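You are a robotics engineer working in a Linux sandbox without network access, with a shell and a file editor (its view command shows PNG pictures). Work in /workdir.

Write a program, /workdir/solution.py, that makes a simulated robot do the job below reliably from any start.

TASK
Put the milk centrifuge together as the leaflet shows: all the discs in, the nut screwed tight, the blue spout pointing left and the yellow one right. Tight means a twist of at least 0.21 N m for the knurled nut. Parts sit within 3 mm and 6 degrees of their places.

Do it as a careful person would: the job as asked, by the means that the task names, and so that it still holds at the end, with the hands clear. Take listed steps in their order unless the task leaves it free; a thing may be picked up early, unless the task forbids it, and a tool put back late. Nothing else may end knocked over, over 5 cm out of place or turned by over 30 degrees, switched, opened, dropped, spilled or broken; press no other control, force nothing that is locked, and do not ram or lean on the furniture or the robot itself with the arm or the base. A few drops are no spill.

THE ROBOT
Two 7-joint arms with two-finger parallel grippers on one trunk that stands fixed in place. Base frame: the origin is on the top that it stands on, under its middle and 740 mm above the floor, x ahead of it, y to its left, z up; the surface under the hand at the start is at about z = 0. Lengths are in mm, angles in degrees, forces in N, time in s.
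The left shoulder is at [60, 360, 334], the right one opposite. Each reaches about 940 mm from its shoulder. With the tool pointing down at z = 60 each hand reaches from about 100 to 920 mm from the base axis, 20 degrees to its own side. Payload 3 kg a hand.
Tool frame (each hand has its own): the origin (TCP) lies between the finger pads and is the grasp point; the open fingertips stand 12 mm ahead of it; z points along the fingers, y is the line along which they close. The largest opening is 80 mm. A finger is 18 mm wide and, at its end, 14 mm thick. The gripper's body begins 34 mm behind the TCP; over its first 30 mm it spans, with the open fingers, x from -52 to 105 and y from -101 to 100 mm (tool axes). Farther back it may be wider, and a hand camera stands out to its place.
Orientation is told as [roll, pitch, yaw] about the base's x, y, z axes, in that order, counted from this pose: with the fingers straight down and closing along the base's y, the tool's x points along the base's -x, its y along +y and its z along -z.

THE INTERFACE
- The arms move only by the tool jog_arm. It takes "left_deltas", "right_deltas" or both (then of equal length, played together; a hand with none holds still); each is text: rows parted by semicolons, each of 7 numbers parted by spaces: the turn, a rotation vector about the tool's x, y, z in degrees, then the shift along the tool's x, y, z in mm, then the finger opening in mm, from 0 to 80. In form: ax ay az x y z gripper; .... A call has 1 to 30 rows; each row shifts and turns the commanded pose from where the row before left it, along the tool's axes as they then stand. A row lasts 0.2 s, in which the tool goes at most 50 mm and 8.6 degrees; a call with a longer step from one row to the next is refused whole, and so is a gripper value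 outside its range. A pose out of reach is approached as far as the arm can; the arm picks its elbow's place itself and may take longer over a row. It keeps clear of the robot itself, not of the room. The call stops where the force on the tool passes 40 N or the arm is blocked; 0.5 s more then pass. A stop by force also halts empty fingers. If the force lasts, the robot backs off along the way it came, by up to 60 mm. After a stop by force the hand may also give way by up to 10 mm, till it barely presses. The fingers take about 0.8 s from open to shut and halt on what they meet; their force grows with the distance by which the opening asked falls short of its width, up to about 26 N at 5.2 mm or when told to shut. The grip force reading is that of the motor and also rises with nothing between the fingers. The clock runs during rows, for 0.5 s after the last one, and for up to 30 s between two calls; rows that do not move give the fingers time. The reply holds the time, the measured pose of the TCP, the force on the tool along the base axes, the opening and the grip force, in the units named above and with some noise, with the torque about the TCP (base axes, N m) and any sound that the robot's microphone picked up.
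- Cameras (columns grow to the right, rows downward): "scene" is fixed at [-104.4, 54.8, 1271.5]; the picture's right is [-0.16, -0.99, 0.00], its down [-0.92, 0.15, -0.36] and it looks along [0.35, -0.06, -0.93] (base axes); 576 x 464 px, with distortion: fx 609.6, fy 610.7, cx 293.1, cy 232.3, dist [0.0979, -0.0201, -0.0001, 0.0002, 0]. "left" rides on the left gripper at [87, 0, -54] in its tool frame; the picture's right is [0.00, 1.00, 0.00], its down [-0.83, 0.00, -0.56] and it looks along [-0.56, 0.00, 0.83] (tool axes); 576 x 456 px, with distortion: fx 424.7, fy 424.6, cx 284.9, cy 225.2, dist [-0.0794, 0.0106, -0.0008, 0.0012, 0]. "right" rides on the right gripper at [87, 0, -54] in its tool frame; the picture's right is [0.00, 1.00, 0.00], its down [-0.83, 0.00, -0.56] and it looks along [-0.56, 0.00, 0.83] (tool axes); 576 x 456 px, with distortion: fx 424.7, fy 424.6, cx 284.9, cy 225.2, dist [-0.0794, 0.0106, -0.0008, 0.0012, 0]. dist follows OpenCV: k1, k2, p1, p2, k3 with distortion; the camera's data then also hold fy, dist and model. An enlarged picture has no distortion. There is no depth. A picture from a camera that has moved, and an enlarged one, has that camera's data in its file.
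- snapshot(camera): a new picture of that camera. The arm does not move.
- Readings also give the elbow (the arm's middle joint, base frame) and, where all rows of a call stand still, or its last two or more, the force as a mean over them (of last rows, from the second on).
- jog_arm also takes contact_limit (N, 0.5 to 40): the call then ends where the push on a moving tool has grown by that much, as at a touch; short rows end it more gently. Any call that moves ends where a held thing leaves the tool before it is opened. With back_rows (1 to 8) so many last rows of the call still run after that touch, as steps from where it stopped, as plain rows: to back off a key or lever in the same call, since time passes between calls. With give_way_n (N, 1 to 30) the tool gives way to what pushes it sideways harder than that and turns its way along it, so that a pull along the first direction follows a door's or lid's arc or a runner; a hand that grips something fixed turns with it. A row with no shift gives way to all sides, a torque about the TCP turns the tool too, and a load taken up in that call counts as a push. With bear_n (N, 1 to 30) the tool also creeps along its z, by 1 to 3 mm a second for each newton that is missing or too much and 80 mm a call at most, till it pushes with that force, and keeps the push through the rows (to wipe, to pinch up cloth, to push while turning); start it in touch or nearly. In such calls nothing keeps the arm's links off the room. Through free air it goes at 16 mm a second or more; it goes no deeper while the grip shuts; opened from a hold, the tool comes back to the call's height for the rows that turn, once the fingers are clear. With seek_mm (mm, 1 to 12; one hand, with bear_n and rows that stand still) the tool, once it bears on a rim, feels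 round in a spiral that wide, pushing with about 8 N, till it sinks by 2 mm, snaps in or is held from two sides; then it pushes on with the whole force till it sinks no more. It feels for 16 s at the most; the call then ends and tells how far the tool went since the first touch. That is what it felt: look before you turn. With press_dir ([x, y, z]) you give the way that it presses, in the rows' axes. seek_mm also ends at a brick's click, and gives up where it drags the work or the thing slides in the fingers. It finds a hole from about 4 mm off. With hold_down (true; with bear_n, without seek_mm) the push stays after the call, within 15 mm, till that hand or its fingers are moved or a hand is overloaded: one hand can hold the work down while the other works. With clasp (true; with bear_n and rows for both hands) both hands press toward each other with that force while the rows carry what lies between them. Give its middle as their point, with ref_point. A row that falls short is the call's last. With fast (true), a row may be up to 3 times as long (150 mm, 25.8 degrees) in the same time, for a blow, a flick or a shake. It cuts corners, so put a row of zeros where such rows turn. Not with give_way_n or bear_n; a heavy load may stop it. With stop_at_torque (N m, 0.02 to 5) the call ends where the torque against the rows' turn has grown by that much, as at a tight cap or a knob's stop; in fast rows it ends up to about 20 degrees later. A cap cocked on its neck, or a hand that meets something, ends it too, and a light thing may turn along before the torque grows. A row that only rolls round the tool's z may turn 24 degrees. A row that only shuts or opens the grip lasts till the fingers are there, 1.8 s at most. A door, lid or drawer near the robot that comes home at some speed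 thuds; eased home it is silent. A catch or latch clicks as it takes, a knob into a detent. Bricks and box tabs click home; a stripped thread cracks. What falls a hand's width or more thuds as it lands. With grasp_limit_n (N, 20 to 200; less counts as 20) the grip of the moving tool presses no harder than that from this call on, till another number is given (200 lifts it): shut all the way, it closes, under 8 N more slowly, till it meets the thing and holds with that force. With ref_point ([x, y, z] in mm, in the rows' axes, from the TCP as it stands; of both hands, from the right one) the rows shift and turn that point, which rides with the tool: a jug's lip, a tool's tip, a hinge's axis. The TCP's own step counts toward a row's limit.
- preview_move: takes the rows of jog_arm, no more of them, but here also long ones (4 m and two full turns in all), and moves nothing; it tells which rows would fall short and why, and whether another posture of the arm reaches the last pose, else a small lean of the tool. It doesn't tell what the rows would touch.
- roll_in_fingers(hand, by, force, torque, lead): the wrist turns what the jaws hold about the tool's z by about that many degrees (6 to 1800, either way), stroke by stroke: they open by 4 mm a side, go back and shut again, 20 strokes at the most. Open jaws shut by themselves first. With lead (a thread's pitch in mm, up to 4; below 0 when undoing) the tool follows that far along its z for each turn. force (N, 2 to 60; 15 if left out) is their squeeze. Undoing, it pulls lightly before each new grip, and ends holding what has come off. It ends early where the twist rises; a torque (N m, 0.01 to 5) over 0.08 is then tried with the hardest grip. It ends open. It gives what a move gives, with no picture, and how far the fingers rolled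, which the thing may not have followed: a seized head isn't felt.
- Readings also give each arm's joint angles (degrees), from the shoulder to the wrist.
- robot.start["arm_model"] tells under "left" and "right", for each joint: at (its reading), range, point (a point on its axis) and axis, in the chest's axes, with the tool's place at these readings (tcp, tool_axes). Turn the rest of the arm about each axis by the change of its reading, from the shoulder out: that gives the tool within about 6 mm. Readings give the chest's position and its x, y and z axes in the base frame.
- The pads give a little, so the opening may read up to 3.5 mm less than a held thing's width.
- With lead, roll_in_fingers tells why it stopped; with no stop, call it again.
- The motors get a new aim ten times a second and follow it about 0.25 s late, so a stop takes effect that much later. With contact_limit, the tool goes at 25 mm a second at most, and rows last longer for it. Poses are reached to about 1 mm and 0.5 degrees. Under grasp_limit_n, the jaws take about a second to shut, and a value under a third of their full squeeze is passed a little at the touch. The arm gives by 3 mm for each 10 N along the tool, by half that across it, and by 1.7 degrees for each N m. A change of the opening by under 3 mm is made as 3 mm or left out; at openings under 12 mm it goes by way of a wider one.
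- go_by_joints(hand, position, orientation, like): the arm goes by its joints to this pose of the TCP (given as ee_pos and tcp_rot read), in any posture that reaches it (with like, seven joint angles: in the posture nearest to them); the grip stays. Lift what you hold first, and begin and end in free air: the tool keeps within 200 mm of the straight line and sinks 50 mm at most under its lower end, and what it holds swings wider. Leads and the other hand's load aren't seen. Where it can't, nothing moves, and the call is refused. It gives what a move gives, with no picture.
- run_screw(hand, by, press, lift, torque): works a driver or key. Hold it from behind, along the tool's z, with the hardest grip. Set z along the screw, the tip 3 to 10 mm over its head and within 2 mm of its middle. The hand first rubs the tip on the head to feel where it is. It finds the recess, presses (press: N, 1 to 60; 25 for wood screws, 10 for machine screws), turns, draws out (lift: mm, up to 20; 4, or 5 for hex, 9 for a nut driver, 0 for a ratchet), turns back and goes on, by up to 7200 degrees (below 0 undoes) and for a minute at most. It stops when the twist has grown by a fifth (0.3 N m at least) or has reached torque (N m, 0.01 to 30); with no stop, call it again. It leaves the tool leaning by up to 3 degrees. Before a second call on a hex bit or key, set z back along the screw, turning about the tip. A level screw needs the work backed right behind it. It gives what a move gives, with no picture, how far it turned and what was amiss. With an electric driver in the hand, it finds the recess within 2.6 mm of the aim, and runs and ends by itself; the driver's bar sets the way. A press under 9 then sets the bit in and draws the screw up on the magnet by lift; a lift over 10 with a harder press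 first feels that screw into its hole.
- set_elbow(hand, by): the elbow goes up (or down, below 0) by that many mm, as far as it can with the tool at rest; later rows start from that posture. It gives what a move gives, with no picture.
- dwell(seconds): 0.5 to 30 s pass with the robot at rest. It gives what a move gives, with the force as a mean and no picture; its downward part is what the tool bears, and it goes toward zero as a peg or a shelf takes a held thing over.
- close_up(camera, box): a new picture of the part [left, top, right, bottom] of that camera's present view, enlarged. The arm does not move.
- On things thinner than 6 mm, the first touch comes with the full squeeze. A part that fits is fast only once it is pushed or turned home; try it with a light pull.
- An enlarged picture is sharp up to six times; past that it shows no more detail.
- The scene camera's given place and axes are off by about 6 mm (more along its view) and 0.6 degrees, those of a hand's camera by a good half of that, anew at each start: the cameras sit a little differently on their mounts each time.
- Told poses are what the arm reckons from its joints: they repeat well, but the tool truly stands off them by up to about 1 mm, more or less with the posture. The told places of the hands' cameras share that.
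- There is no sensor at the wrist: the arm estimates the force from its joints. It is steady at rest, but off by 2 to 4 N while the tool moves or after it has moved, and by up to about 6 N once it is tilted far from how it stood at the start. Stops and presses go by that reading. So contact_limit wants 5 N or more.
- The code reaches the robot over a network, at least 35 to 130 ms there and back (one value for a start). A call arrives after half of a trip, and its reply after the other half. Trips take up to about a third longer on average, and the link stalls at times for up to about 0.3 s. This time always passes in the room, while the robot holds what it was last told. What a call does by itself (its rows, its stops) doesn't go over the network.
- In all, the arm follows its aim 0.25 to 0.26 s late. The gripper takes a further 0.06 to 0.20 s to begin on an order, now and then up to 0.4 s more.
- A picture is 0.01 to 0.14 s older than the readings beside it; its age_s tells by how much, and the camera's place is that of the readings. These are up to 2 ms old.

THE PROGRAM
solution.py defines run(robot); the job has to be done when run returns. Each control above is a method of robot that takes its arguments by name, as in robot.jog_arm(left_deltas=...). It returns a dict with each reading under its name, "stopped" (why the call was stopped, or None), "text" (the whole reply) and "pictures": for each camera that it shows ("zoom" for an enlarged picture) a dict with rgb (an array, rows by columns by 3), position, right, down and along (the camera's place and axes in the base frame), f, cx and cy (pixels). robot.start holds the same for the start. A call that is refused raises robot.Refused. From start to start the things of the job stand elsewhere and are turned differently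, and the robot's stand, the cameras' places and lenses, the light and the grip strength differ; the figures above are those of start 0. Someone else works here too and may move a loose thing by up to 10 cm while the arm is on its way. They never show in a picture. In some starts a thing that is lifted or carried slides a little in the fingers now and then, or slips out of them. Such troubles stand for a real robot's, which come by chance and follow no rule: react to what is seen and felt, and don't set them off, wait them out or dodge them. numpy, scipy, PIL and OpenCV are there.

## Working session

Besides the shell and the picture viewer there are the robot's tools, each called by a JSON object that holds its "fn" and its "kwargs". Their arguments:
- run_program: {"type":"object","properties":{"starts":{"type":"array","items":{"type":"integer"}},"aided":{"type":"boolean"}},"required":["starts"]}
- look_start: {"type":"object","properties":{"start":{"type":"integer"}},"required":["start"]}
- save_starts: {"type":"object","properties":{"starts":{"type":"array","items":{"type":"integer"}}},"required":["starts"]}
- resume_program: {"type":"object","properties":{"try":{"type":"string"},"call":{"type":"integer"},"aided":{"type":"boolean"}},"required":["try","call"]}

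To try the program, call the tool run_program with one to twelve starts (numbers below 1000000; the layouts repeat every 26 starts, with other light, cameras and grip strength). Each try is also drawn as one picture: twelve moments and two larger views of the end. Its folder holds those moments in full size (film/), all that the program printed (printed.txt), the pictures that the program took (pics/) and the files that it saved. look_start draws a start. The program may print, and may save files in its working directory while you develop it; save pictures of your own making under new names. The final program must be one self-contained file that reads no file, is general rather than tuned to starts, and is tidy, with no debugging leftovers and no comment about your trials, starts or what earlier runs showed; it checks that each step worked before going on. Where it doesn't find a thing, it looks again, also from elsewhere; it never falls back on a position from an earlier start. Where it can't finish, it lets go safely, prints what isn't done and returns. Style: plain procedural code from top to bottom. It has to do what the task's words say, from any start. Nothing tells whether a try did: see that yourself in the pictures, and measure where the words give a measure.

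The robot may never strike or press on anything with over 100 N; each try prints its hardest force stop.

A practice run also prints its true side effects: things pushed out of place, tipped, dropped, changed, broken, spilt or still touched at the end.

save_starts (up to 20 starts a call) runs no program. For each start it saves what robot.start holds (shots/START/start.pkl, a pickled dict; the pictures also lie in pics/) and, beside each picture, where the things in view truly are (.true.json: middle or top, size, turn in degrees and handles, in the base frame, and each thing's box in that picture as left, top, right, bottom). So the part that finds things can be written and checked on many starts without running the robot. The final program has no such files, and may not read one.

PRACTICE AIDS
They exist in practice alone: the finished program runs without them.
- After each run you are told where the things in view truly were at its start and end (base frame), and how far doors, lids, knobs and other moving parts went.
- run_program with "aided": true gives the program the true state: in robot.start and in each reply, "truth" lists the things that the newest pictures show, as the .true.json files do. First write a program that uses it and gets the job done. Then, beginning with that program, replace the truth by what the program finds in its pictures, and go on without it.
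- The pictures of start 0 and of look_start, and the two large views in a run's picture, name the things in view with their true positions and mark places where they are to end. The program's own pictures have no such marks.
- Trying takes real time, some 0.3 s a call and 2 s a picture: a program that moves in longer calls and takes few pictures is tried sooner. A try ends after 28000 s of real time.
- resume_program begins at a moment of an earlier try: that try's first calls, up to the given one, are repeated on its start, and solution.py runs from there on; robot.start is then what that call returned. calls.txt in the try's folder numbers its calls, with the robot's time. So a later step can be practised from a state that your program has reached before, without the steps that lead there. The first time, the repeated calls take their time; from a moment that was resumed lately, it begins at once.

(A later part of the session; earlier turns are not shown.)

```bash
cd /workdir; cat src/a_head.py src/b_parts.py src/c_arm.py
```

```text
"""Puts the milk centrifuge together.

The hand cameras are calibrated on the bolted-down machine, the table is surveyed, and then each
part in turn is measured from close by, picked up, measured again in the fingers, lowered onto
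the machine by touch and checked where it sits. Lengths are in mm, angles in degrees.
"""
from contextlib import suppress
from types import SimpleNamespace as Record

import cv2
import numpy as np
from scipy.optimize import least_squares
from scipy.spatial.transform import Rotation

HANDS = ('left', 'right')
OTHER = {'left': 'right', 'right': 'left'}
X, Y, Z = np.eye(3)

# What the program knows at the moment; run() fills it.
now = Record()


# ---------------------------------------------------------------- geometry

def turn(axis, degrees):
    """Rotation matrices about a base axis (0, 1 or 2)."""
    a = np.radians(np.asarray(degrees, float))
    i, j = (axis + 1) % 3, (axis + 2) % 3
    R = np.zeros(a.shape + (3, 3))
    R[..., axis, axis] = 1
    R[..., i, i] = R[..., j, j] = np.cos(a)
    R[..., j, i] = np.sin(a)
    R[..., i, j] = -np.sin(a)
    return R


def spin(vector):
    return Rotation.from_rotvec(vector, degrees=True).as_matrix()


def spin_of(R):
    return Rotation.from_matrix(R).as_rotvec(degrees=True)


def pose(place, R=np.eye(3)):
    T = np.eye(4)
    T[:3, :3], T[:3, 3] = R, place
    return T


def apply(T, points):
    return np.asarray(points, float) @ T[:3, :3].T + T[:3, 3]


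def raised(T, height):
    return pose(T[:3, 3] + height * Z, T[:3, :3])


def heading(degrees):
    return turn(2, degrees)[..., 0]


def yaw_of(T):
    return np.degrees(np.arctan2(T[1, 0], T[0, 0]))


def tilt_of(T):
    return np.degrees(np.arccos(min(T[2, 2], 1.0)))


def wrap(degrees, period=360):
    return (degrees + period / 2) % period - period / 2


def length(v):
    return np.linalg.norm(v, axis=-1)


def unit(v):
    return v / (length(v)[..., None] + 1e-12)


def apart(A, B):
    """The level distance between two poses."""
    return length(A[:2, 3] - B[:2, 3])



# ---------------------------------------------------------------- the parts

CORNERS = np.array([(x, y, z) for x in (-1, 1) for y in (-1, 1) for z in (-1, 1)], float)
BAR_EDGES = np.array([(a, b) for a in range(8) for b in range(a) if length(CORNERS[a] - CORNERS[b]) == 2])


def bar(middle, slope, half, taper=0.0, coat=0.0):
    """A spout, handle or sheet that runs along x: a box, with a coat that rounds it off."""
    T, corners = pose(middle, turn(1, slope)), CORNERS * half
    corners[:, 1] -= taper * CORNERS[:, 0] * CORNERS[:, 1]
    return Record(pose=T, half=np.array(half), taper=taper, coat=coat, corners=apply(T, corners))


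def shape(colour, patch, profile, bars=()):
    """A turned part, from its section as (radius, height) corners.

    Its colour shows from above on the patch: a circle (radius, height), or else some points.
    """
    profile, patch = np.array(profile, float), np.array(patch, float)
    if patch.ndim == 1:
        patch = patch[0] * heading(np.arange(0, 360, 45)) + patch[1] * Z
    radius, height = profile.max(0)
    solid = np.zeros((int(height * 4) + 4, int(radius * 4) + 4), np.uint8)
    cv2.fillPoly(solid, [np.round(profile * 4 + (0, 1)).astype(np.int32)], 1)
    return Record(colour=colour, patch=patch, profile=profile, bars=bars, radius=radius, height=height,
                  solid=cv2.erode(solid, np.ones((3, 3))) > 0)


SPOUT = bar((75, 0, 23.5), 6, (28, 10.9, 6.8), 1.4)
PARTS = {
    'machine': shape('green', (25, 72), [
        (0, 0), (52, 0), (52, 66), (44.4, 72), (44.4, 76.8), (41, 78.6), (41, 72), (10, 72), (10, 81.6),
        (5, 81.6), (5, 156), (3.2, 158), (0, 158)]),
    'base': shape('grey', (20, 10), [
        (5.4, 0), (36, 0), (36, 6), (29.5, 6), (29.5, 8.6), (28, 10), (9.5, 10), (9.5, 54), (7.5, 56),
        (5.4, 56)]),
    'ring': shape('red', (32.7, 8), [(30, 1), (35.5, 1), (35.5, 7.3), (30.2, 7.3)]),
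    'cone': shape('black', (21, 9), [
        (10, 0), (28, 0), (28, 1.6), (17, 12.8), (13.2, 12.8), (13.2, 46), (11.6, 47.5), (10, 47.5)]),
    'disc': shape('grey', (20, 11), [(29, 0), (29, 2.4), (18, 13.4), (13.6, 13.4), (13.6, 11), (17, 11)]),
    'brass disc': shape('gold', (23, 9), [
        (29, 0), (29, 2.6), (18, 13.6), (18, 22), (13.6, 22), (13.6, 11), (17, 11)]),
    'hood': shape('grey', (14, 52), [
        (5.4, 40), (36, 0), (36, 30), (22, 42), (22, 51), (20.8, 52), (5.4, 52)]),
    'nut': shape('gold', (10, 14), [(5.2, 0), (15.5, 0), (15.5, 11.8), (14.5, 12.9), (13.6, 14), (5.2, 14)]),
    'blue spout': shape('blue', (47, 52), [
        (45.4, -1), (48.6, -1), (48.6, 50.5), (46.4, 50.7), (45.4, 49.2)], [SPOUT]),
    'yellow spout': shape('gold', (47, 38), [
        (41.4, -1), (44.5, -1), (44.5, 4.6), (48.6, 4.6), (48.6, 36.5), (46.4, 36.7), (45.4, 35.2), (45.4, 8),
        (41.4, 8)], [SPOUT]),
    'chamber': shape('grey', (22, 18), [
        (0, -1), (44.5, -1), (44.5, 4.6), (48.6, 4.6), (48.6, 40.5), (46.4, 40.7), (45.4, 39.2), (45.4, 17),
        (3, 17), (3, 31), (0, 31)]),
    'float': shape('red', (15, 16), [(4, 0), (23, 0), (24.8, 2), (24.8, 14), (22.9, 16), (6, 16), (4, 14)]),
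    'tank': shape('grey', (28, 11), [
        (7.5, 0), (44.5, 0), (44.5, 5), (48.2, 5), (48.2, 9), (68.2, 31.2), (75, 72), (71.2, 72), (65, 33.8),
        (44.8, 10.8), (10.8, 10.8), (10.8, 23), (8.7, 23), (7.5, 21)]),
    'tap': shape('dark', [(x, 0, 75) for x in (-16, -8, 8, 16)] + [(0, 0, z) for z in (8, 15, 30, 45, 60)], [
        (0, 0), (6.6, 0), (6.6, 10.5), (10, 10.5), (10, 14.4), (3.7, 14.4), (3.7, 68), (0, 68)],
                 [bar((0, 0, 74), 0, (18.9, 3.7, 4), coat=3)]),
    'leaflet': shape('grey', (0, 0), [(0, 0), (0, 1)], [bar((69.5, 0, 133.5), -62.5, (150.5, 210, 0.1))]),
}
ORDER = ['base', 'ring', 'cone'] + ['disc'] * 7 + [
    'brass disc', 'hood', 'nut', 'blue spout', 'yellow spout', 'chamber', 'float', 'tank', 'tap']
ON_PEG = 18.3  # the height of a disc's rim while it sits on a peg of the board
LEAD, STROKE, TIGHT = 1.5, 220, 0.3  # the nut's thread, one turn of the wrist, the twist (N m) to be reached
TAP_HOME, TAP_LENGTH = 196, 82
LYING = pose(6.3 * Z, turn(0, 93.5)) @ pose(-75 * Z)  # the tap on its side

# How a part is held: the fingertips' height over its foot and distance from its axis, the lean of
# the wall there, the width between the pads, and how much wider the fingers come to it.
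# Then, on the machine: the height of its foot, and the height where its foot meets the guide.
FIELDS = ('tips', 'out', 'lean', 'width', 'spare', 'seat', 'entry')
HANDLING = {name: Record(**dict(zip(FIELDS, values))) for name, *values in [
    ('base', 35, 0, 0, 19, 21, 82, 158),
    ('ring', 1.6, 32.75, 0, 5.5, 16, 87.6, 92),
    ('cone', 26, 0, 0, 26.4, 20, 92, 138),
    ('disc', -1.5, 0, 0, 58, 12, 95.2, 139.5),
    ('brass disc', 14.5, 0, 0, 36, 18, 119.5, 139.5),
    ('hood', 43, 0, 0, 44, 18, 96, 118),
    ('nut', 2, 0, 0, 32, 16, 148, 158),
    ('blue spout', 36, 46.9, 0, 3.4, 16, 72, 79),
    ('yellow spout', 23, 46.9, 0, 3.4, 16, 118, 124),
    ('chamber', 27, 46.9, 0, 3.4, 16, 150, 156),
    ('float', 7, 0, 0, 50, 16, 168, 182),
    ('tank', 56, 70.7, 8, 2.6, 17, 186, 192),
    ('tap', 67, 0, 0, 14, 20, 203, 209)]}


def inside(part, points):
    """Which points, given in the part's own frame, lie within it."""
    rows, columns = part.solid.shape
    row = np.clip(points[..., 2] * 4 + 1.5, 0, rows - 1).astype(int)
    column = np.minimum(np.hypot(points[..., 0], points[..., 1]) * 4 + 0.5, columns - 1).astype(int)
    within = part.solid[row, column]
    for piece in part.bars:
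        local = apply(np.linalg.inv(piece.pose), points)
        beyond = np.abs(local) + piece.taper * local[..., :1] / piece.half[0] * Y - piece.half
        within |= length(np.maximum(beyond, 0)) + np.minimum(beyond.max(-1), 0) < piece.coat - 0.3
    return within


def hidden(part, points, eye):
    """Which points the part hides from the eye; all in the part's own frame."""
    middle, size = part.height / 2 * Z, np.hypot(part.radius, part.height / 2)
    size = max([size] + [length(piece.corners - middle).max() + piece.coat for piece in part.bars])
    rays = unit(eye - points)
    first = np.maximum(((middle - points) * rays).sum(-1) - size, 0.8)
    steps = first[:, None] + np.arange(0, 2 * size, 1.3)
    return inside(part, points[:, None] + steps[..., None] * rays[:, None]).any(1)


def outline(part, eye):
    """Points on the edges that the eye sees of a part, and the edges' directions there."""
    points, directions, lines = [], [], []
    for (r, z), (r2, z2) in zip(part.profile, np.roll(part.profile, -1, 0)):
        if r > 0:
            angles = np.linspace(0, 360, int(np.clip(2.2 * r, 16, 72)), endpoint=False)
            points.append(r * heading(angles) + z * Z)
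            directions.append(heading(angles + 90))
        if z2 > z + 5 and r > 0:
            cosine = (r + (r - r2) / (z2 - z) * (z - eye[2])) / (length(eye[:2]) + 1e-6)
            for side in (-1, 1) if abs(cosine) < 1 else ():
                out = heading(np.degrees(np.arctan2(eye[1], eye[0]) + side * np.arccos(cosine)))
                lines.append((r * out + z * Z, r2 * out + z2 * Z))
    for piece in part.bars:
        for a, b in piece.corners[BAR_EDGES]:
            aside = unit(np.cross(a - eye, b - a))
            aside *= piece.coat * np.sign(aside @ (a - piece.pose[:3, 3]))
            lines.append((a + aside, b + aside))
    for a, b in lines:
        count = int(np.clip(length(b - a) / 3, 2, 24))
        points.append(a + (b - a) * ((np.arange(count) + 0.5) / count)[:, None])
        directions.append(np.tile(unit(b - a), (count, 1)))
    points, directions = np.vstack(points), np.vstack(directions)
    seen = ~hidden(part, points, eye)
    if part is PARTS['tap']:
        # Black all over, it shows nothing but its contour.
        rays = unit(points - eye)
        behind, aside = points + 100 * rays, 2 * unit(np.cross(rays, directions))
        seen &= ~(hidden(part, behind + aside, eye) & hidden(part, behind - aside, eye))
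    return points[seen], directions[seen]

# ---------------------------------------------------------------- the arms

DOWN = np.diag([-1.0, 1.0, -1.0])
MIRROR = {'right': np.eye(3), 'left': np.diag([1.0, -1.0, 1.0])}
SHOULDER = np.array([60.0, -360.0, 334.0])
UPPER_ARM, FOREARM, WRIST = np.array([[82.5, 0, 316], [-82.5, 0, 384], [-88, 0, 207]])
RESTING = np.array([-15.0, -28, 0, 105, 0, 103, -15])
FINGER_AHEAD = 12.0

# Balls (link, x, y, z, radius) that cover an arm; link 6 is the tool.
BALLS = np.array(
    [(1, 0, y, 0, 58) for y in (-70, 0, 70)]
    + [(0, 0, y, -70, 56) for y in (-35, 35)]
    + [(2, x, 0, z, 62) for x, z in ((0, 90), (0, 170), (30, 240))]
    + [(3, 0, y, 0, 60) for y in (-55, 55)]
    + [(4, 0, 0, z, 58) for z in (-290, -220)]
    + [(4, 0, y, z, 40) for y in (-80, 80) for z in (-140, -70)]
    + [(4, 0, y, 0, 52) for y in (-75, 0, 75)]
    + [(6, 0, 0, z, 47) for z in (-245, -200, -160, -125)]
    + [(6, 0, y, -120, 26) for y in (-72, 72)]
    + [(6, 0, y, z, 23) for y in (-80, -48, -16, 16, 48, 80) for z in (-55, -85)]
    + [(6, -34, y, z, 18) for y in (-12, 12) for z in (-55, -80)]
    + [(6, 88, y, -56, 19) for y in (-6, 6)] + [(6, 52, 0, -78, 14)], float)
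NEAR_BALLS, FAR_BALLS = slice(0, 8), slice(12, None)
# Posts (x, y, radius, top) of which the robot keeps clear: its two feet and its mast.
ROBOT_POSTS = np.array([(x, y, r, top) for y in (-360, 360)
                        for x, r, top in ((60, 88, 250), (60, 104, 160), (-20, 110, 140))]
                       + [(-45, 0, 60, 1300), (0, 0, 75, 120)], float)


def pointing(yaw, pitch=0.0):
    """The tool's axes with the fingers down; a pitch swings them toward the camera's side."""
    return turn(2, yaw) @ turn(1, pitch) @ DOWN


def links(hand, q):
    """The origins and axes of the seven links for joint angles q (..., 7)."""
    q = np.asarray(q, float)
    R = [turn(2, q[..., 0])]
    for k in range(1, 7):
        R.append(R[-1] @ turn(1 if k % 2 else 2, q[..., k]))
    shoulder = np.broadcast_to(SHOULDER, q.shape[:-1] + (3,))
    elbow = shoulder + R[2] @ UPPER_ARM
    wrist = elbow + R[3] @ FOREARM
    origins = [shoulder, shoulder, shoulder, elbow, wrist, wrist, wrist + R[5] @ WRIST]
    M = MIRROR[hand]
    return np.stack(origins, -2) @ M, M @ np.stack(R, -3) @ M


def tool_at(hand, q):
    origins, axes = links(hand, q)
    return pose(origins[6], axes[6])


def postures(hand, T, last=np.arange(-204.0, 116, 5)):
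    """All joint angles that put the tool at T, for the given angles of the last joint."""
    M = MIRROR[hand]
    R6 = M @ T[:3, :3] @ M @ turn(2, -last)
    reach = M @ T[:3, 3] - R6 @ WRIST - SHOULDER
    a, b = length(UPPER_ARM), length(FOREARM)
    bend = np.arctan2(UPPER_ARM[0], UPPER_ARM[2]) - np.arctan2(FOREARM[0], FOREARM[2])
    found = []
    with np.errstate(invalid='ignore'):
        q4 = np.degrees(np.arccos((length(reach) ** 2 - a * a - b * b) / (2 * a * b)) + bend)
        d4, d6 = turn(1, -q4) @ UPPER_ARM + FOREARM, np.einsum('nji,nj->ni', R6, reach)
        twist = np.arcsin(-d6[:, 1] / d4[:, 0])
    for q5 in (twist, np.copysign(np.pi, twist) - twist):
        q6 = np.arctan2(d4[:, 0] * np.cos(q5), d4[:, 2]) - np.arctan2(d6[:, 0], d6[:, 2])
        q5, q6 = np.degrees(q5), wrap(np.degrees(q6) - 80) + 80
        R3 = R6 @ turn(1, -q6) @ turn(2, -q5) @ turn(1, -q4)
        for s in (1, -1):
            shoulder = [np.arctan2(s * R3[:, 1, 2], s * R3[:, 0, 2]),
                        s * np.arccos(np.clip(R3[:, 2, 2], -1, 1)),
                        np.arctan2(s * R3[:, 2, 1], -s * R3[:, 2, 0])]
            found.append(np.column_stack([*np.degrees(shoulder), q4, q5, q6, last]))
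    q = np.vstack(found)
    return q[slack(q) > 0.5]


def slack(q):
    """How far the joints are from their ends."""
    return np.minimum(q - now.limits[:, 0], now.limits[:, 1] - q).min(-1)


def arm_balls(hand, q, extra=np.zeros((0, 4))):
    """The middles and radii of the balls round an arm and round what rides on its tool."""
    table = np.vstack([BALLS, np.column_stack([np.full(len(extra), 6), extra])])
    origins, axes = links(hand, q)
    link = table[:, 0].astype(int)
    middles = origins[..., link, :] + np.einsum('...kij,kj->...ki', axes[..., link, :, :], table[:, 1:4])
    return middles, table[:, 4]


def finger_balls(opening):
    return np.array([(x, side * (opening / 2 + y), z, r) for side in (-1, 1) for x in (-4.5, 4.5)
                     for y, z, r in ((4, 7, 5), (10, 7, 5), (7, -2, 7), (12, -14, 8), (18, -26, 9))])


def post_gaps(middles, radii, posts):
    """The least gap between any ball and any upright post (x, y, radius, top)."""
    middles, posts = middles.astype(np.float32), posts.astype(np.float32)
    side = np.hypot(middles[..., 0, None] - posts[:, 0], middles[..., 1, None] - posts[:, 1]) - posts[:, 2]
    above = middles[..., 2, None] - posts[:, 3]
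    gap = np.hypot(np.maximum(side, 0), np.maximum(above, 0)) + np.minimum(np.maximum(side, above), 0)
    return (gap.min(-1) - radii).min(-1)


def ball_gaps(middles, radii, others, other_radii):
    gap = length(middles[..., :, None, :] - others[..., None, :, :]) - other_radii
    return (gap.min(-1) - radii).min(-1)


def robot_gap(hand, middles, radii, other):
    """The least gap between an arm and the rest of the robot, with the other arm's joints given."""
    far, far_radii = middles[..., FAR_BALLS, :], radii[FAR_BALLS]
    others = arm_balls(OTHER[hand], other, np.array([(0, y, -10, 26) for y in (-48, 0, 48)]))
    return np.minimum.reduce([
        ball_gaps(far, far_radii, middles[..., NEAR_BALLS, :], radii[NEAR_BALLS]) - 14,
        ball_gaps(middles[..., 5:, :], radii[5:], *others) - 14,
        post_gaps(middles[..., 6:, :], radii[6:], ROBOT_POSTS)])


def room_gap(middles, radii, posts):
    """The least gap between balls and the walls, the leaflet and the given posts."""
    gap = post_gaps(middles, radii, posts)
    for planes in now.solids:
        outside = (middles @ planes[:, :3].T - planes[:, 3]).max(-1)
        gap = np.minimum(gap, (outside - radii).min(-1))
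    return gap


def gaps(hand, q, extra, posts, other=None):
    """For each posture: its gaps to the robot, to the room and to the table top."""
    middles, radii = arm_balls(hand, q, extra)
    moving, moving_radii = middles[..., 6:, :], radii[6:]
    other = joints(OTHER[hand]) if other is None else other
    return np.stack([robot_gap(hand, middles, radii, other), room_gap(moving, moving_radii, posts),
                     (moving[..., 2] - moving_radii).min(-1)], -1)


def way(hand, goal, extra, posts):
    """Postures that lead from the present one to the goal in straight joint moves, or None.

    The way keeps a wide berth, and stays above all loose things, except near its two ends.
    """
    ends = np.array([joints(hand), goal])
    end_gaps, end_tools = gaps(hand, ends, extra, posts), links(hand, ends)[0][:, 6]
    note(*['   end gaps', end_gaps.ravel()] * int(end_gaps[:, 1].min() < 0))

    def clear(a, b):
        q = np.linspace(a, b, int(np.abs(b - a).max() / 2.5) + 2)
        tools = links(hand, q)[0][:, 6]
        ramps = end_gaps - (1, 3, 3) + length(tools[:, None] - end_tools)[..., None] * (0.03, 0.1, 0.25)
        need = np.minimum(ramps.min(1), (8, 30, 105))
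        return all(np.all(gaps(hand, q[k::3], extra, posts) >= need[k::3]) for k in range(min(3, len(q))))

    def shortened(route):
        short = [route[0]]
        while len(route) > 1:
            far = next(k for k in range(len(route) - 1, 0, -1) if k == 1 or clear(route[0], route[k]))
            short.append(route[far])
            route = route[far:]
        return short[1:]

    def above(q, height):
        options = postures(hand, raised(tool_at(hand, q), height), q[6] + np.arange(-12.0, 13, 3))
        return options[length(options - q).argmin()] if len(options) else q

    if clear(*ends):
        return [goal]
    for height in (60, 130, 220, 320):
        top = end_tools[:, 2].min() + height
        route = [ends[0], *(above(q, max(top - p[2], 20)) for q, p in zip(ends, end_tools)), goal]
        if all(clear(a, b) for a, b in zip(route, route[1:])):
            return shortened(route)

    # Two trees of postures grow from the ends until they see each other.
    trees, parents = [[ends[0]], [goal]], [[None], [None]]
    low = np.maximum(ends.min(0) - (40, 40, 40, 60, 60, 50, 30), now.limits[:, 0] + 4)
    high = np.minimum(ends.max(0) + (40, 40, 40, 15, 60, 50, 30), now.limits[:, 1] - 4)
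    for step in range(1500):
        side = step % 2
        aim = now.dice.uniform(low, high)
        near = length(np.array(trees[side]) - aim).argmin()
        start = trees[side][near]
        new = start + (aim - start) * min(1, now.dice.uniform(15, 70) / length(aim - start))
        if not clear(start, new):
            continue
        trees[side].append(new)
        parents[side].append(near)
        match = length(np.array(trees[1 - side]) - new).argmin()
        if clear(new, trees[1 - side][match]):
            halves = [[], []]
            for s, k in ((side, len(trees[side]) - 1), (1 - side, match)):
                while k is not None:
                    halves[s].append(trees[s][k])
                    k = parents[s][k]
            return shortened(halves[0][::-1] + halves[1])
    return None


def pieces(hand, a, b):
    """Splits a joint move until the tool's path is nearly straight in each piece."""
    path = links(hand, np.linspace(a, b, 15))[0][:, 6]
    line = np.linspace(path[0], path[-1], 15)
    if length(path - line).max() < 130 and path[:, 2].min() > line[:, 2].min() - 30:
        return [b]
    return pieces(hand, a, (a + b) / 2) + pieces(hand, (a + b) / 2, b)
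```

```bash
cd /workdir; cat src/d_vision.py src/e_survey.py
```

```text
# ---------------------------------------------------------------- seeing

def nudge(x):
    """The small motion of six numbers: a shift and a turn."""
    return pose(x[:3], spin(x[3:6]))


def told_pose(picture):
    axes = np.column_stack([picture['right'], picture['down'], picture['along']])
    return pose(picture['position'], Rotation.from_matrix(axes).as_matrix())


def view_of(camera, picture):
    """A picture without distortion, with its edges and with the pixels that fingers leave free."""
    lens = np.array([[picture['f'], 0, picture['cx']], [0, picture.get('fy', picture['f']), picture['cy']],
                     [0, 0, 1]], float)
    rgb = np.asarray(picture['rgb'], np.float32)
    maps = cv2.initUndistortRectifyMap(lens, np.array(picture.get('dist', np.zeros(5)), float), None, lens,
                                       rgb.shape[1::-1], cv2.CV_32FC1)
    rgb = np.maximum(cv2.remap(rgb, *maps, cv2.INTER_CUBIC, borderMode=cv2.BORDER_REPLICATE), 0)
    soft = cv2.GaussianBlur(12 * np.sqrt(rgb + 8), (0, 0), 0.8)
    dx, dy = cv2.Sobel(soft, cv2.CV_32F, 1, 0, scale=1 / 8), cv2.Sobel(soft, cv2.CV_32F, 0, 1, scale=1 / 8)
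    slopes = np.dstack([(dx * dx).sum(2), (dx * dy).sum(2), (dy * dy).sum(2)])
    grain = np.sqrt(np.percentile(slopes[..., 0] + slopes[..., 2], 35))
    free = np.pad(np.ones(np.array(rgb.shape[:2]) - 6, np.uint8), 3)
    # The camera's place is taken from the tool's reading, by which the hand is also moved.
    T = pose(tool(camera)[:3, 3], (told_pose(picture) @ np.linalg.inv(now.mounts[camera]))[:3, :3])
    view = Record(camera=camera, rgb=rgb, lens=lens, tool=T, told=T @ now.mounts[camera], slopes=slopes,
                  faint=1.5 + 1.5 * grain, free=free)
    to_camera, half = np.linalg.inv(eye_of(view)) @ T, now.reading[camera + '_width'] / 2
    for side in (-1, 1):
        finger = [(x, side * (half + y), z) for x in (-11.5, 11.5)
                  for y, z in ((-1.5, 14), (16, 14), (17, -4), (27, -20), (-1.5, -20))]
        hull = cv2.convexHull(np.round(pixels(view, apply(to_camera, finger))).astype(np.int32))
        cv2.fillConvexPoly(free, hull, 0)
    return view


def eye_of(view):
    """The pose of the camera that took a view."""
    return view.told @ now.corrections[view.camera]


def pixels(view, points):
    """Where points that are given in the camera's frame show in its picture."""
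    image = points @ view.lens.T
    return image[..., :2] / np.maximum(image[..., 2:], 1)


def sample(image, places):
    places = np.clip(places, -9, 9999).astype(np.float32)
    return cv2.remap(image, places.reshape(len(places), -1, 2), None, cv2.INTER_LINEAR).reshape(
        places.shape[:-1] + image.shape[2:])


def edge_strength(view, slopes, nx, ny):
    """How surely (0 to 1) there is an edge that runs across the direction (nx, ny)."""
    across = slopes[..., 0] * nx * nx + 2 * slopes[..., 1] * nx * ny + slopes[..., 2] * ny * ny
    strength = np.sqrt(np.maximum(4 * across - 3 * (slopes[..., 0] + slopes[..., 2]), 0))
    return strength ** 2 / (strength + view.faint) / (strength + view.faint / 2)


def edges_near(view, places, normals, offsets):
    """The strongest edges along each normal: their offsets in pixels and their strengths."""
    track = places[:, None] + offsets[:, None] * normals[:, None]
    sure = edge_strength(view, sample(view.slopes, track), normals[:, :1], normals[:, 1:])
    rise = cv2.GaussianBlur((sure / (1.001 - sure)).astype(np.float32), (5, 1), 1)
    before, here, after = rise[:, :-2], rise[:, 1:-1], rise[:, 2:]
    peak = (here > before) & (here >= after) & (sample(view.free, track[:, 1:-1]) > 0)
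    where = offsets[1:-1] + 0.25 * (after - before) / np.maximum(2 * here - before - after, 1e-6)
    weight = np.where(peak, here / (1 + here), 0)
    best = np.argsort(-weight, 1)[:, :8]
    return np.take_along_axis(np.where(peak, where, 0), best, 1), np.take_along_axis(weight, best, 1)


def seen_edges(view, part, T, covers):
    """The edge points of a part (posed in the camera's frame) that show, with their normals."""
    eye = np.linalg.inv(T)[:3, 3]
    points, directions = outline(part, eye)
    for cover, C in covers:
        to_cover = np.linalg.inv(C) @ eye_of(view)
        seen = ~hidden(cover, apply(to_cover @ T, points), to_cover[:3, 3])
        points, directions = points[seen], directions[seen]
    if len(points) == 0:
        return points, points[:, :2]
    places = pixels(view, apply(T, points))
    along = unit(pixels(view, apply(T, points + 0.1 * directions)) - places)
    seen = sample(view.free, places) > 0
    return points[seen], along[seen, ::-1] * (1, -1)


def match(views, part, placing, spread, covers=()):
    """Lays a part's edges over those of the views.

    placing(x, view) is the part's pose in the view's camera frame for the unknowns x, which lie
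    about as far from zero as spread says. Covers (part, pose) may hide it. Gives x and the share
    of the edges that the pictures bear out.
    """
    spread = np.array(spread, float)
    x, support = np.zeros(len(spread)), 0.0
    for share, blurs in ((1, (2.5, 1.5)), (0.25, (1.5, 1.0, 0.7)), (0.03, (0.7, 0.6))):
        sights = []
        for view in views:
            points, normals = seen_edges(view, part, placing(x, view), covers)
            if len(points) > 10:
                places = [pixels(view, apply(placing(x + step, view), points))
                          for step in np.vstack([0 * x, np.diag(spread) / 50])]
                slope = ((np.array(places[1:]) - places[0]) * normals).sum(-1).T * 50
                sights.append((view, places[0], normals, slope))
        if not sights:
            return x, 0.0
        slope = np.vstack([sight[3] for sight in sights])
        reach = np.ceil(min(2 * share * np.median(length(slope)), 60)) + 4
        offsets = np.arange(-reach, reach + 0.1, 0.5)
        where, weight = map(np.vstack, zip(*(edges_near(*sight[:3], offsets) for sight in sights)))
        rows = np.arange(len(slope))
        tries = share * now.dice.normal(size=(1500 if share > 0.1 else 20, len(x)))
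        tries[0] = 0
        for blur in blurs:
            pulls = weight[:, None] * np.exp(-0.5 * ((offsets[:, None] - where[:, None]) / blur) ** 2)
            pull, target = pulls.max(-1), np.take_along_axis(where, pulls.argmax(-1), 1)
            pull[:, [0, -1]] = 0
            for _ in range(4):
                bins = np.clip(2 * (tries @ slope.T + reach) + 0.5, 0, len(offsets) - 1).astype(int)
                supports = pull[rows, bins].mean(1)
                order = np.argsort(0.004 * length(tries + x / spread) ** 2 - supports)[:40]
                best, support, bins = tries[order[0]], supports[order[0]], bins[order]
                weighted = (150 / len(rows) * pull[rows, bins])[..., None] * slope
                tries = np.linalg.solve(
                    np.swapaxes(weighted, 1, 2) @ slope + np.eye(len(x)),
                    ((weighted * target[rows, bins][..., None]).sum(1) - x / spread)[..., None])[..., 0]
        x = x + best * spread
    return x, support


def locate(views, name, guess, spread, covers=(), axes=np.eye(3), pivot=np.zeros(3)):
    """A part's pose near the guess, and how well the views bear it out.

    The spread holds three shifts and three turns, along the axes and about the pivot, a point in
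    the part's own frame.
    """
    free = np.flatnonzero(spread)
    frame = pose(apply(guess, pivot), axes)

    def moved(x):
        return frame @ nudge(x @ np.eye(6)[free]) @ np.linalg.inv(frame) @ guess

    x, support = match(views, PARTS[name], lambda x, view: np.linalg.inv(eye_of(view)) @ moved(x),
                       np.array(spread)[free], covers)
    return moved(x), support


# ---------------------------------------------------------------- finding things on the table

# Colours relative to the table top, as logarithms: red to green, blue to green, brightness.
COLOURS = [('grey', 0, 0, -0.2), ('grey', 0.03, -0.05, 0.5), ('black', 0.02, 0.02, -0.85),
           ('red', 0.6, -0.22, -0.1), ('red', 1.1, -0.15, -0.3), ('gold', 0.26, -0.72, -0.2),
           ('wood', 0.25, -0.36, 0), ('blue', -0.33, 0.31, -0.1), ('green', -0.28, -0.24, -0.25)]
CELL, CHART_CORNER, CHART_SIZE = 2.0, np.array([40.0, -860.0]), (390, 860)


def table_colour(views):
    return np.median(np.vstack([view.rgb[::8, ::8].reshape(-1, 3) for view in views]), 0)


def colour_mask(view, colour):
    """Where a view has that colour; what is narrow and darker than its surroundings counts as dark."""
    if not hasattr(view, 'colours'):
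        c = np.log((cv2.blur(view.rgb, (2, 2)) + 4) / (now.table[view.camera] + 4))
        c = np.dstack([c[..., 0] - c[..., 1], c[..., 2] - c[..., 1], c.mean(2)])
        view.colours = np.argmin([length((c - known[1:]) * (1, 1, 0.35)) for known in COLOURS], 0)
        around = cv2.morphologyEx(c[..., 2], cv2.MORPH_CLOSE, np.ones((35, 35)))
        view.dark = ((c[..., 2] < np.minimum(around - 0.16, 0)) & (length(c[..., :2]) < 0.3)).astype(np.float32)
    if colour == 'dark':
        return view.dark
    return np.array([known[0] == colour for known in COLOURS], np.float32)[view.colours]


def edge_mask(view, direction):
    """How surely an edge of about that direction in the picture lies at or next to each pixel."""
    if not hasattr(view, 'edges'):
        view.edges = [cv2.dilate(edge_strength(view, view.slopes, -dy, dx).astype(np.float32), np.ones((3, 3)))
                      for dx, dy, _ in heading(np.arange(0, 180, 15))]
    return view.edges[round(np.degrees(np.arctan2(direction[1], direction[0])) / 15) % 12]


def chart(views, points, mask):
    """For each place on the table: the mean of mask(view, index) at the points, set out from there."""
    total = np.zeros(CHART_SIZE[::-1] + (2,), np.float32)
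    for view in views:
        eye = eye_of(view)
        rays = np.array([(u, v, 1) for u in (0, view.free.shape[1]) for v in (0, view.free.shape[0])])
        rays = rays @ np.linalg.inv(view.lens).T @ eye[:3, :3].T
        cells = (eye[:2, 3] + rays[:, :2] * eye[2, 3] / np.maximum(-rays[:, 2:], 0.2) - CHART_CORNER) / CELL
        low, high = np.clip([cells.min(0), cells.max(0)], 0, CHART_SIZE).astype(int)
        free = view.free.astype(np.float32)
        for index, point in enumerate(points if np.all(high > low) else ()):
            origin = point + [*(CHART_CORNER + CELL * low), 0] - eye[:3, 3]
            warp = view.lens @ eye[:3, :3].T @ np.column_stack([CELL * X, CELL * Y, origin])
            total[low[1]:high[1], low[0]:high[0]] += cv2.warpPerspective(
                cv2.merge([mask(view, index) * free, free]), warp, tuple(map(int, high - low)),
                flags=cv2.WARP_INVERSE_MAP | cv2.INTER_LINEAR)
    return total[..., 0] / np.maximum(total[..., 1], 0.8 * len(points))


def colour_chart(views, colour, points):
    masks = {id(view): colour_mask(view, colour) for view in views}
    return chart(views, points, lambda view, _: masks[id(view)])


def colour_share(views, part, T, points):
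    """How much of the given points of a part has its colour."""
    right = seen = 0
    for view in views:
        places = pixels(view, apply(np.linalg.inv(eye_of(view)) @ T, points))
        right += (sample(colour_mask(view, part.colour), places) * sample(view.free, places)).sum()
        seen += sample(view.free, places).sum()
    return right / max(seen, 1)


def rests(name):
    """The poses in which a part may be met on the table, but for its place."""
    if name == 'tap':
        return [pose(0 * Z, turn(2, yaw)) @ T for T, yaws in ((np.eye(4), 180), (LYING, 360))
                for yaw in range(0, yaws, 12)]
    return [pose(height * Z) for height in ((0, ON_PEG) if 'disc' in name else (0,))]


def proposals(views, name):
    """Poses at which the views show something like that part, best first."""
    part, found = PARTS[name], []
    for T in rests(name):
        points, directions = outline(part, apply(np.linalg.inv(T), (0.1, 0, 450)))
        points, directions = apply(T, points), directions @ T[:3, :3].T
        chosen = np.flatnonzero(np.abs(directions[:, 2]) < 0.2)
        if 'spout' in name:
            chosen = chosen[length(points[chosen, :2]) < part.radius + 0.1]
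        chosen = now.dice.permutation(chosen)[:45]
        score = chart(views, points[chosen],
                      lambda view, index: edge_mask(view, directions[chosen[index]] @ view.told[:3, :3]))
        score *= np.minimum(colour_chart(views, part.colour, apply(T, part.patch)) + 0.3, 1)
        tops = np.argwhere((score == cv2.dilate(score, np.ones((9, 9)))) & (score > 0.15))
        found += [(score[j, i], pose([*(CHART_CORNER + CELL * np.array([i, j])), 0]) @ T) for j, i in tops]
    return [T for _, T in sorted(found, key=lambda item: -item[0])]


def showing(views, name, T):
    """The views that show a good share of the part."""
    part = PARTS[name]
    rim = np.vstack([part.radius * heading(np.arange(0, 360, 30)) + z * Z for z in (0, part.height)])
    return [view for view in views
            if sample(view.free, pixels(view, apply(np.linalg.inv(eye_of(view)) @ T, rim))).mean() > 0.6]


def spout_yaw(views, name, T):
    """The way that a spout points, roughly, from its colour."""
    tube = PARTS[name].bars[0]
    top = apply(tube.pose, [(x, y, tube.half[2]) for x in (-10, 0, 10, 20) for y in (-8, 0, 8)])
    yaws = np.arange(0, 360, 3)
    shares = [colour_share(views, PARTS[name], T @ pose(0 * Z, turn(2, yaw)), top) for yaw in yaws]
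    return yaws[np.argmax(sum(np.roll(shares, k) for k in range(-2, 3)))]


def examine(views, name, guess):
    """A thing of that name near the guess, with a score for how well the views bear it out."""
    views = showing(views, name, guess)
    part = PARTS[name]
    if 'spout' in name and views:
        guess = guess @ pose(0 * Z, turn(2, spout_yaw(views, name, guess)))
    spread = [2, 2, 0, 0, 0, 5 if part.bars else 0]
    if 'disc' in name and guess[2, 3] < ON_PEG - 5:
        spread[2:5] = 2.5, 7, 7
    T, support = locate(views, name, guess, spread, pivot=part.height / 2 * Z)
    share = max((colour_share([view], part, T, part.patch) for view in views), default=0)
    doubts = sum(other.name == name and apart(other.pose, T) < 15 for other in now.mistaken)
    return Record(name=name, pose=T, support=support, score=support * min(share + 0.3, 1) * 0.75 ** doubts)


def overlaps(thing, others):
    middles = [apply(each.pose, PARTS[each.name].height / 2 * Z)[:2] for each in [thing, *others]]
    return any(length(middle - middles[0]) < 0.8 * max(PARTS[thing.name].radius, PARTS[other.name].radius, 25)
               for other, middle in zip(others, middles[1:]))


def find(views, names, known):
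    """As many of the named things as the views show apart from the known ones."""
    options = []
    for name in dict.fromkeys(names):
        tried = []
        for T in proposals(views, name):
            guess = Record(name=name, pose=T)
            if len(tried) < 2 * names.count(name) + 4 and not overlaps(guess, known) and could_be(guess) and all(
                    apart(T, other) > 8 or abs(T[2, 3] - other[2, 3]) > 5 for other in tried):
                tried.append(T)
                options.append(examine(views, name, T))
    found = []
    for thing in sorted(options, key=lambda thing: -thing.score):
        wanted = names.count(thing.name) > sum(other.name == thing.name for other in found)
        if wanted and thing.score > 0.22 and not overlaps(thing, found) and could_be(thing):
            found.append(thing)
    return found


def in_the_open(T):
    """Whether a place lies on the free part of the table."""
    x, y, _ = apply(np.linalg.inv(now.leaflet), T[:3, 3])
    return (x < 0 or abs(y) > 210) and x < 200 and abs(y) < 635 and apart(T, now.machine) > 65


def could_be(thing):
    """Whether there is room for a thing where it seems to be."""
    if thing.name == 'tap':
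        rod = apply(thing.pose, np.arange(4, 80, 10)[:, None] * Z)
        if room_gap(rod, np.full(len(rod), 4), np.vstack([now.fixtures, ROBOT_POSTS - (0, 0, 12, 0)])) < 0:
            return False
    return in_the_open(thing.pose)
```

```bash
cd /workdir; cat src/f_motion.py src/g_task.py
```

```text
# ---------------------------------------------------------------- moving

class Setback(Exception):
    """A step did not go as it should."""


def call(control, **arguments):
    reply = getattr(now.robot, control)(**arguments)
    now.reading.update(reply)
    note_reply(control, arguments, reply)
    return reply


def joints(hand):
    return np.array(now.reading[hand + '_joint angles'], float)


def tool(hand):
    R = Rotation.from_euler('xyz', now.reading[hand + '_tcp_rot'], degrees=True).as_matrix()
    return pose(now.reading[hand + '_ee_pos'] + now.offsets[hand], R @ DOWN)


def width(hand):
    return now.reading[hand + '_width']


def look(hand):
    return view_of(hand, call('snapshot', camera=hand)['pictures'][hand])


def rows_to(hand, goal, step):
    """Rows that lead the tool straight to the goal."""
    start = tool(hand)
    shift, swing = goal[:3, 3] - start[:3, 3], spin_of(start[:3, :3].T @ goal[:3, :3])
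    count = int(max(length(shift) / step, length(swing) / min(step, 7))) + 1
    return [[*swing / count, *shift / count @ start[:3, :3] @ spin(swing * k / count), now.opening[hand]]
            for k in range(count)]


def as_deltas(hand, rows):
    return {hand + '_deltas': ';'.join(' '.join('%.3f' % v for v in row) for row in rows)}


def play(hand, rows, **options):
    """Runs the rows; gives why they were stopped, or None."""
    for first in range(0, len(rows), 30):
        stopped = call('jog_arm', **as_deltas(hand, rows[first:first + 30]), **options)['stopped']
        if stopped:
            return stopped
    return None


def still(hand, count):
    return [[0, 0, 0, 0, 0, 0, now.opening[hand]]] * count


def jog(hand, goal, step=30, **options):
    return play(hand, rows_to(hand, goal, step), **options)


def reaches(hand, goal):
    """Whether the tool can go straight there."""
    return 'short' not in now.robot.preview_move(**as_deltas(hand, rows_to(hand, goal, 30)))['text']


def settle(hand, goal, within=0.6):
    """Brings the tool to the goal as exactly as the arm can."""
    for attempt in range(7):
        stopped = jog(hand, goal, 20)
        allowed = within if attempt < 3 else 0.4 * attempt
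        if apart(tool(hand), goal) < allowed and abs(tool(hand) - goal)[2, 3] < 1.5:
            return
        if stopped:
            break
    raise Setback('the %s hand does not get where it should' % hand)


def lower(hand, goal, gently):
    """Lowers the tool to the goal or until it touches, for the last few mm gently."""
    for _ in range(3):
        height = tool(hand)[2, 3]
        stopped = height > goal[2, 3] + gently + 1 and jog(hand, raised(goal, gently), 3, contact_limit=9)
        stopped = stopped or jog(hand, goal, 1, contact_limit=6)
        note('   lower', (stopped or '')[:60], tool(hand)[2, 3] - goal[2, 3])
        if not stopped or tool(hand)[2, 3] < goal[2, 3] + gently + 1 or tool(hand)[2, 3] > height - 1:
            return


def set_fingers(hand, opening):
    now.opening[hand] = opening
    play(hand, still(hand, 3))


def posts_of(thing):
    """Upright posts (x, y, radius, top) that cover a thing."""
    part = PARTS[thing.name]
    corners = np.vstack([part.profile, (part.profile + np.roll(part.profile, 1, 0)) / 2])
    posts = [(0, 0, r, z) for r, z in corners
             if not np.any((corners[:, 0] >= r) & (corners[:, 1] >= z) & (corners.sum(1) > r + z))]
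    posts += [(piece.pose[0, 3] + k * piece.half[0], 0, 1.3 * piece.half[1] + piece.coat,
               piece.corners[:, 2].max() + piece.coat) for piece in part.bars for k in (-0.8, -0.4, 0, 0.4, 0.8)]
    posts = np.array(posts, float)
    tops = apply(thing.pose, posts[:, [0, 1, 3]])
    return np.column_stack([tops[:, :2], posts[:, 2], tops[:, 2] + posts[:, 2] * length(thing.pose[:2, 2])])


def obstacles(without=()):
    things = [thing for thing in now.loose + now.stack if not any(thing is other for other in without)]
    return np.vstack([now.fixtures] + [posts_of(thing) for thing in things])


def load_balls(name, grip):
    """Balls in the tool's frame round a part that is held with that pose."""
    part = PARTS[name]
    rims = [max(part.radius - 8, 0) * heading(np.arange(0, 360, 36)) + z * Z for z in (10, part.height - 6)]
    points = apply(grip, np.vstack(rims + [piece.corners for piece in part.bars]))
    return np.column_stack([points, np.full(len(points), 12)])


def riding(hand):
    """Balls round the fingers and what they hold."""
    if now.held and now.held.hand == hand:
        return np.vstack([finger_balls(width(hand)), load_balls(now.held.name, now.held.grip)])
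    return finger_balls(width(hand))


def best_posture(hand, poses, posts, berth=0):
    """The easiest posture for the first pose from which the arm goes on to the others.

    Gives its ease and the joint angles; the other arm is taken to be at rest.
    """
    q = postures(hand, poses[0])
    ease = -0.06 * np.abs(q[:, [0, 2, 4]]).sum(1) - 0.01 * np.abs(q - joints(hand)).sum(1)
    worst, here = np.full(len(q), 99.0), q
    for T in poses:
        options = postures(hand, T)
        if len(options) == 0 or len(q) == 0:
            return -np.inf, None
        steps = length(here[:, None] - options)
        here = options[steps.argmin(1)]
        gap = gaps(hand, here, np.zeros((0, 4)), posts, RESTING)
        room = np.maximum(3 * (gap[:, 1] - berth) + 3, 2 + (gap[:, 1] - berth) / 3)
        worst = np.minimum.reduce([worst, slack(here), gap[:, 0] - 2.5, room, 3 * gap[:, 2], 70 - steps.min(1)])
    ease = np.where(worst > 1, ease + 20 * np.log(np.clip(worst, 1, 20)), -np.inf)
    return ease.max(), q[ease.argmax()]


def swing(hand, q, splits=2):
    """One move by the joints; where the robot finds no way it is tried in halves."""
    T = tool_at(hand, q)
    angles = Rotation.from_matrix(T[:3, :3] @ DOWN).as_euler('xyz', degrees=True)
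    try:
        reply = call('go_by_joints', hand=hand, position=T[:3, 3].tolist(), orientation=angles.tolist(),
                     like=q.tolist())
    except now.robot.Refused:
        note('refused', hand, joints(hand), q)
        if splits == 0:
            note(now.robot.preview_move(**as_deltas(hand, rows_to(hand, T, 30)))['text'])
            return np.abs(joints(hand) - q).max() < 25 and reaches(hand, T) and not jog(hand, T, 20)
        return swing(hand, (joints(hand) + q) / 2, splits - 1) and swing(hand, q, splits - 1)
    if reply['stopped']:
        raise Setback('the %s arm was stopped on its way: %s' % (hand, reply['stopped']))
    return True


def travel(hand, q):
    """Takes the arm to that posture, clear of everything, with the other one out of the way."""
    if q is not RESTING:
        rest(OTHER[hand])
    for _ in range(3):
        route = way(hand, q, riding(hand), obstacles())
        if route and all(swing(hand, piece) for goal in route for piece in pieces(hand, joints(hand), goal)):
            return
    raise Setback('the %s arm finds no way' % hand)


def rest(hand):
    if np.abs(joints(hand) - RESTING).max() > 12:
        travel(hand, RESTING)


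# ---------------------------------------------------------------- getting to know the place

def look_down(hand, place, height):
    """A view from straight above the place, or None if the hand cannot get there."""
    options = []
    for yaw in range(-180, 180, 30):
        R = pointing(yaw, 34)
        ease, q = best_posture(hand, [pose([*place, height] - R @ now.mounts[hand][:3, 3], R)], obstacles(), 25)
        options.append((ease - 0.15 * abs(yaw), q))
    for ease, q in sorted(options, key=lambda option: -option[0])[:2]:
        if ease > -20:
            with suppress(Setback):
                travel(hand, q)
                return look(hand)
    return None


def find_machine():
    for hand, y in (('left', 0), ('right', -100), ('left', 200), ('right', -300)):
        view = look_down(hand, (320, y), 520)
        if view is not None:
            now.table[hand] = table_colour([view])
            for T in proposals([view], 'machine')[:3]:
                T, support = locate([view], 'machine', T, (3, 3, 4, 0, 0, 0))
                if support > 0.2 and colour_share([view], PARTS['machine'], T, PARTS['machine'].patch) > 0.5:
                    return raised(T, -T[2, 3])
    raise Setback('the machine is not to be seen')


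def look_round(hand, lift):
    """Views of the machine with the hand turned about over it."""
    facing = np.degrees(np.arctan2(*(now.machine[:3, 3] - MIRROR[hand] @ SHOULDER)[1::-1]))
    views = []
    for choices in ([(330, 0, 20), (300, 0, 25), (300, 30, 20), (300, -30, 20)],
                    [(235, yaw, 0) for yaw in (-105, -90, -70, -50)],
                    [(235, 0, 0)],
                    [(235, yaw, 0) for yaw in (105, 90, 70, 50)]):
        for height, yaw, pitch in choices:
            T = pose(now.machine[:3, 3] + (height + lift) * Z, pointing(facing + yaw, pitch))
            ease, q = best_posture(hand, [T], obstacles())
            if ease > 5:
                travel(hand, q)
                views.append(look(hand))
                break
    return views


def calibrate(hand):
    """Finds how the hand's camera sits, and makes both arms agree on the machine's place."""
    views = look_round(hand, 0)
    sightings = [locate([view], 'machine', now.machine, (6, 6, 4, 0, 0, 0))[0][:3, 3] for view in views]
    middle = np.mean(sightings, 0) * (1, 1, 0)
    x, support = match(views, PARTS['machine'],
                       lambda x, view: np.linalg.inv(view.told @ nudge(x)) @ pose(middle + [x[6], x[7], 0]),
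                       (3, 3, 3, 0.3, 0.3, 0.3, 2, 2))
    note('calibrated', hand, len(views), x, support, middle[:2] + x[6:])
    if len(views) < 3 or support < 0.25:
        raise Setback('the %s camera could not be calibrated' % hand)
    now.corrections[hand] = nudge(x)
    if hand == HANDS[0]:
        now.machine[:2, 3] = middle[:2] + x[6:]
    now.offsets[hand][:2] += now.machine[:2, 3] - middle[:2] - x[6:]
    return views


def machine_yaw(views):
    """The way that the machine is turned, from the bolts in its foot."""
    yaws = np.arange(-30, 30.1, 0.5)
    bright = np.zeros(len(yaws))
    for view in views:
        bolts = now.machine[:3, 3] + 62 * heading(yaws[:, None] + (45, 135, 225, 315)) + 12 * Z
        places = pixels(view, apply(np.linalg.inv(eye_of(view)), bolts))
        red = cv2.GaussianBlur(view.rgb[..., 0] * view.free, (0, 0), 2)
        bright += sample(red, places).sum(1)
    return yaws[bright.argmax()]


def box(T, low, high):
    """The six planes (normal, distance) round a box."""
    normals = np.vstack([T[:3, :3].T, -T[:3, :3].T])
    return np.column_stack([normals, np.concatenate([high, -np.array(low)]) + normals @ T[:3, 3]])


def wooden_things(views):
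    """The solids and posts of the peg board and of the block."""
    wood = (colour_chart(views, 'wood', np.array([10 * Z])) > 0.5).astype(np.uint8)
    wood = cv2.morphologyEx(wood, cv2.MORPH_OPEN, np.ones((3, 3)))
    solids, posts = [], []
    for contour in cv2.findContours(wood, cv2.RETR_EXTERNAL, cv2.CHAIN_APPROX_NONE)[0]:
        middle, size, yaw = cv2.minAreaRect(contour)
        T, half = pose([*(CHART_CORNER + CELL * np.array(middle)), 0], turn(2, yaw)), CELL * np.array(size) / 2
        if half.min() > 18 and in_the_open(T):
            note('wood', T[:2, 3], 2 * half, yaw)
            solids.append(box(T, [*-half, -50], [*half, 10]))
            counts = np.maximum(np.round(half / 41), 1)
            posts += [(*apply(T, (x, y, 0))[:2], 17, 36) for x in 82 * (np.arange(counts[0]) - counts[0] / 2 + 0.5)
                      for y in 82 * (np.arange(counts[1]) - counts[1] / 2 + 0.5)]
    return solids, posts


def survey():
    """Calibrates the cameras, and finds the machine, the parts and all that is in the way."""
    walls = [np.array([[-1.0, 0, 0, -835]]), np.array([[0.0, 1, 0, -600]])]
    now.solids = walls + [box(np.eye(4), (560, -600, 0), (860, 600, 290))]
    now.fixtures = np.array([(310, y, 90, 170) for y in (-200, -100, 0, 100)], float)
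    for hand in HANDS:
        jog(hand, raised(tool(hand), np.clip(450 - tool(hand)[2, 3], 0, 150)))
    now.machine = find_machine()
    x, y, _ = now.machine[:3, 3]
    walls[1][0, 3] = y - 700
    now.fixtures = np.array([(x, y, 70, 85), (x, y, 10, 160)])
    views, near_views = [], []
    for hand, side in zip(HANDS, (1, -1)):
        near_views += calibrate(hand)
        own = [look_down(hand, (ahead, y + side * aside), 520)
               for ahead, aside in ((290, 150), (560, 150), (560, 430), (290, 430))]
        own = [view for view in own if view is not None]
        now.table[hand] = table_colour(own or near_views[-3:])
        views += own
    now.machine[:3, :3] = turn(2, machine_yaw(near_views))
    now.leaflet, support = locate(views, 'leaflet', pose([x + 292, y - 8, 0]), (15, 15, 0, 0, 0, 1.5))
    note('machine yaw', yaw_of(now.machine), 'leaflet', now.leaflet[:2, 3], support)
    face = PARTS['leaflet'].bars[0].pose
    tent = np.vstack([box(now.leaflet, (-3, -213, 0), (200, 213, 272)),
                      box(now.leaflet @ face, (-200, -300, -300), (200, 300, 3))[2]])
    solids, pegs = wooden_things(views)
    now.solids = walls + [tent] + solids
    body = [(0, 0, 70, 12), (0, 0, 54, 72), (-48, -18, 17, 55), (-48, 0, 17, 55), (-48, 18, 17, 55)]
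    cord = [(60 + 15 * k, 0, 9, top) for k, top in enumerate((32, 30, 24, 14, 10, 10, 10))]
    now.fixtures = np.array([(*apply(now.machine, (a, b, 0))[:2], r, top) for a, b, r, top in body + cord] + pegs)
    now.stack = [Record(name='machine', pose=now.machine)]
    now.loose = find(views, ORDER, [])
    note('found', [(thing.name, *thing.pose[:3, 3].round().tolist(), round(float(thing.score), 2)) for thing in now.loose])
```

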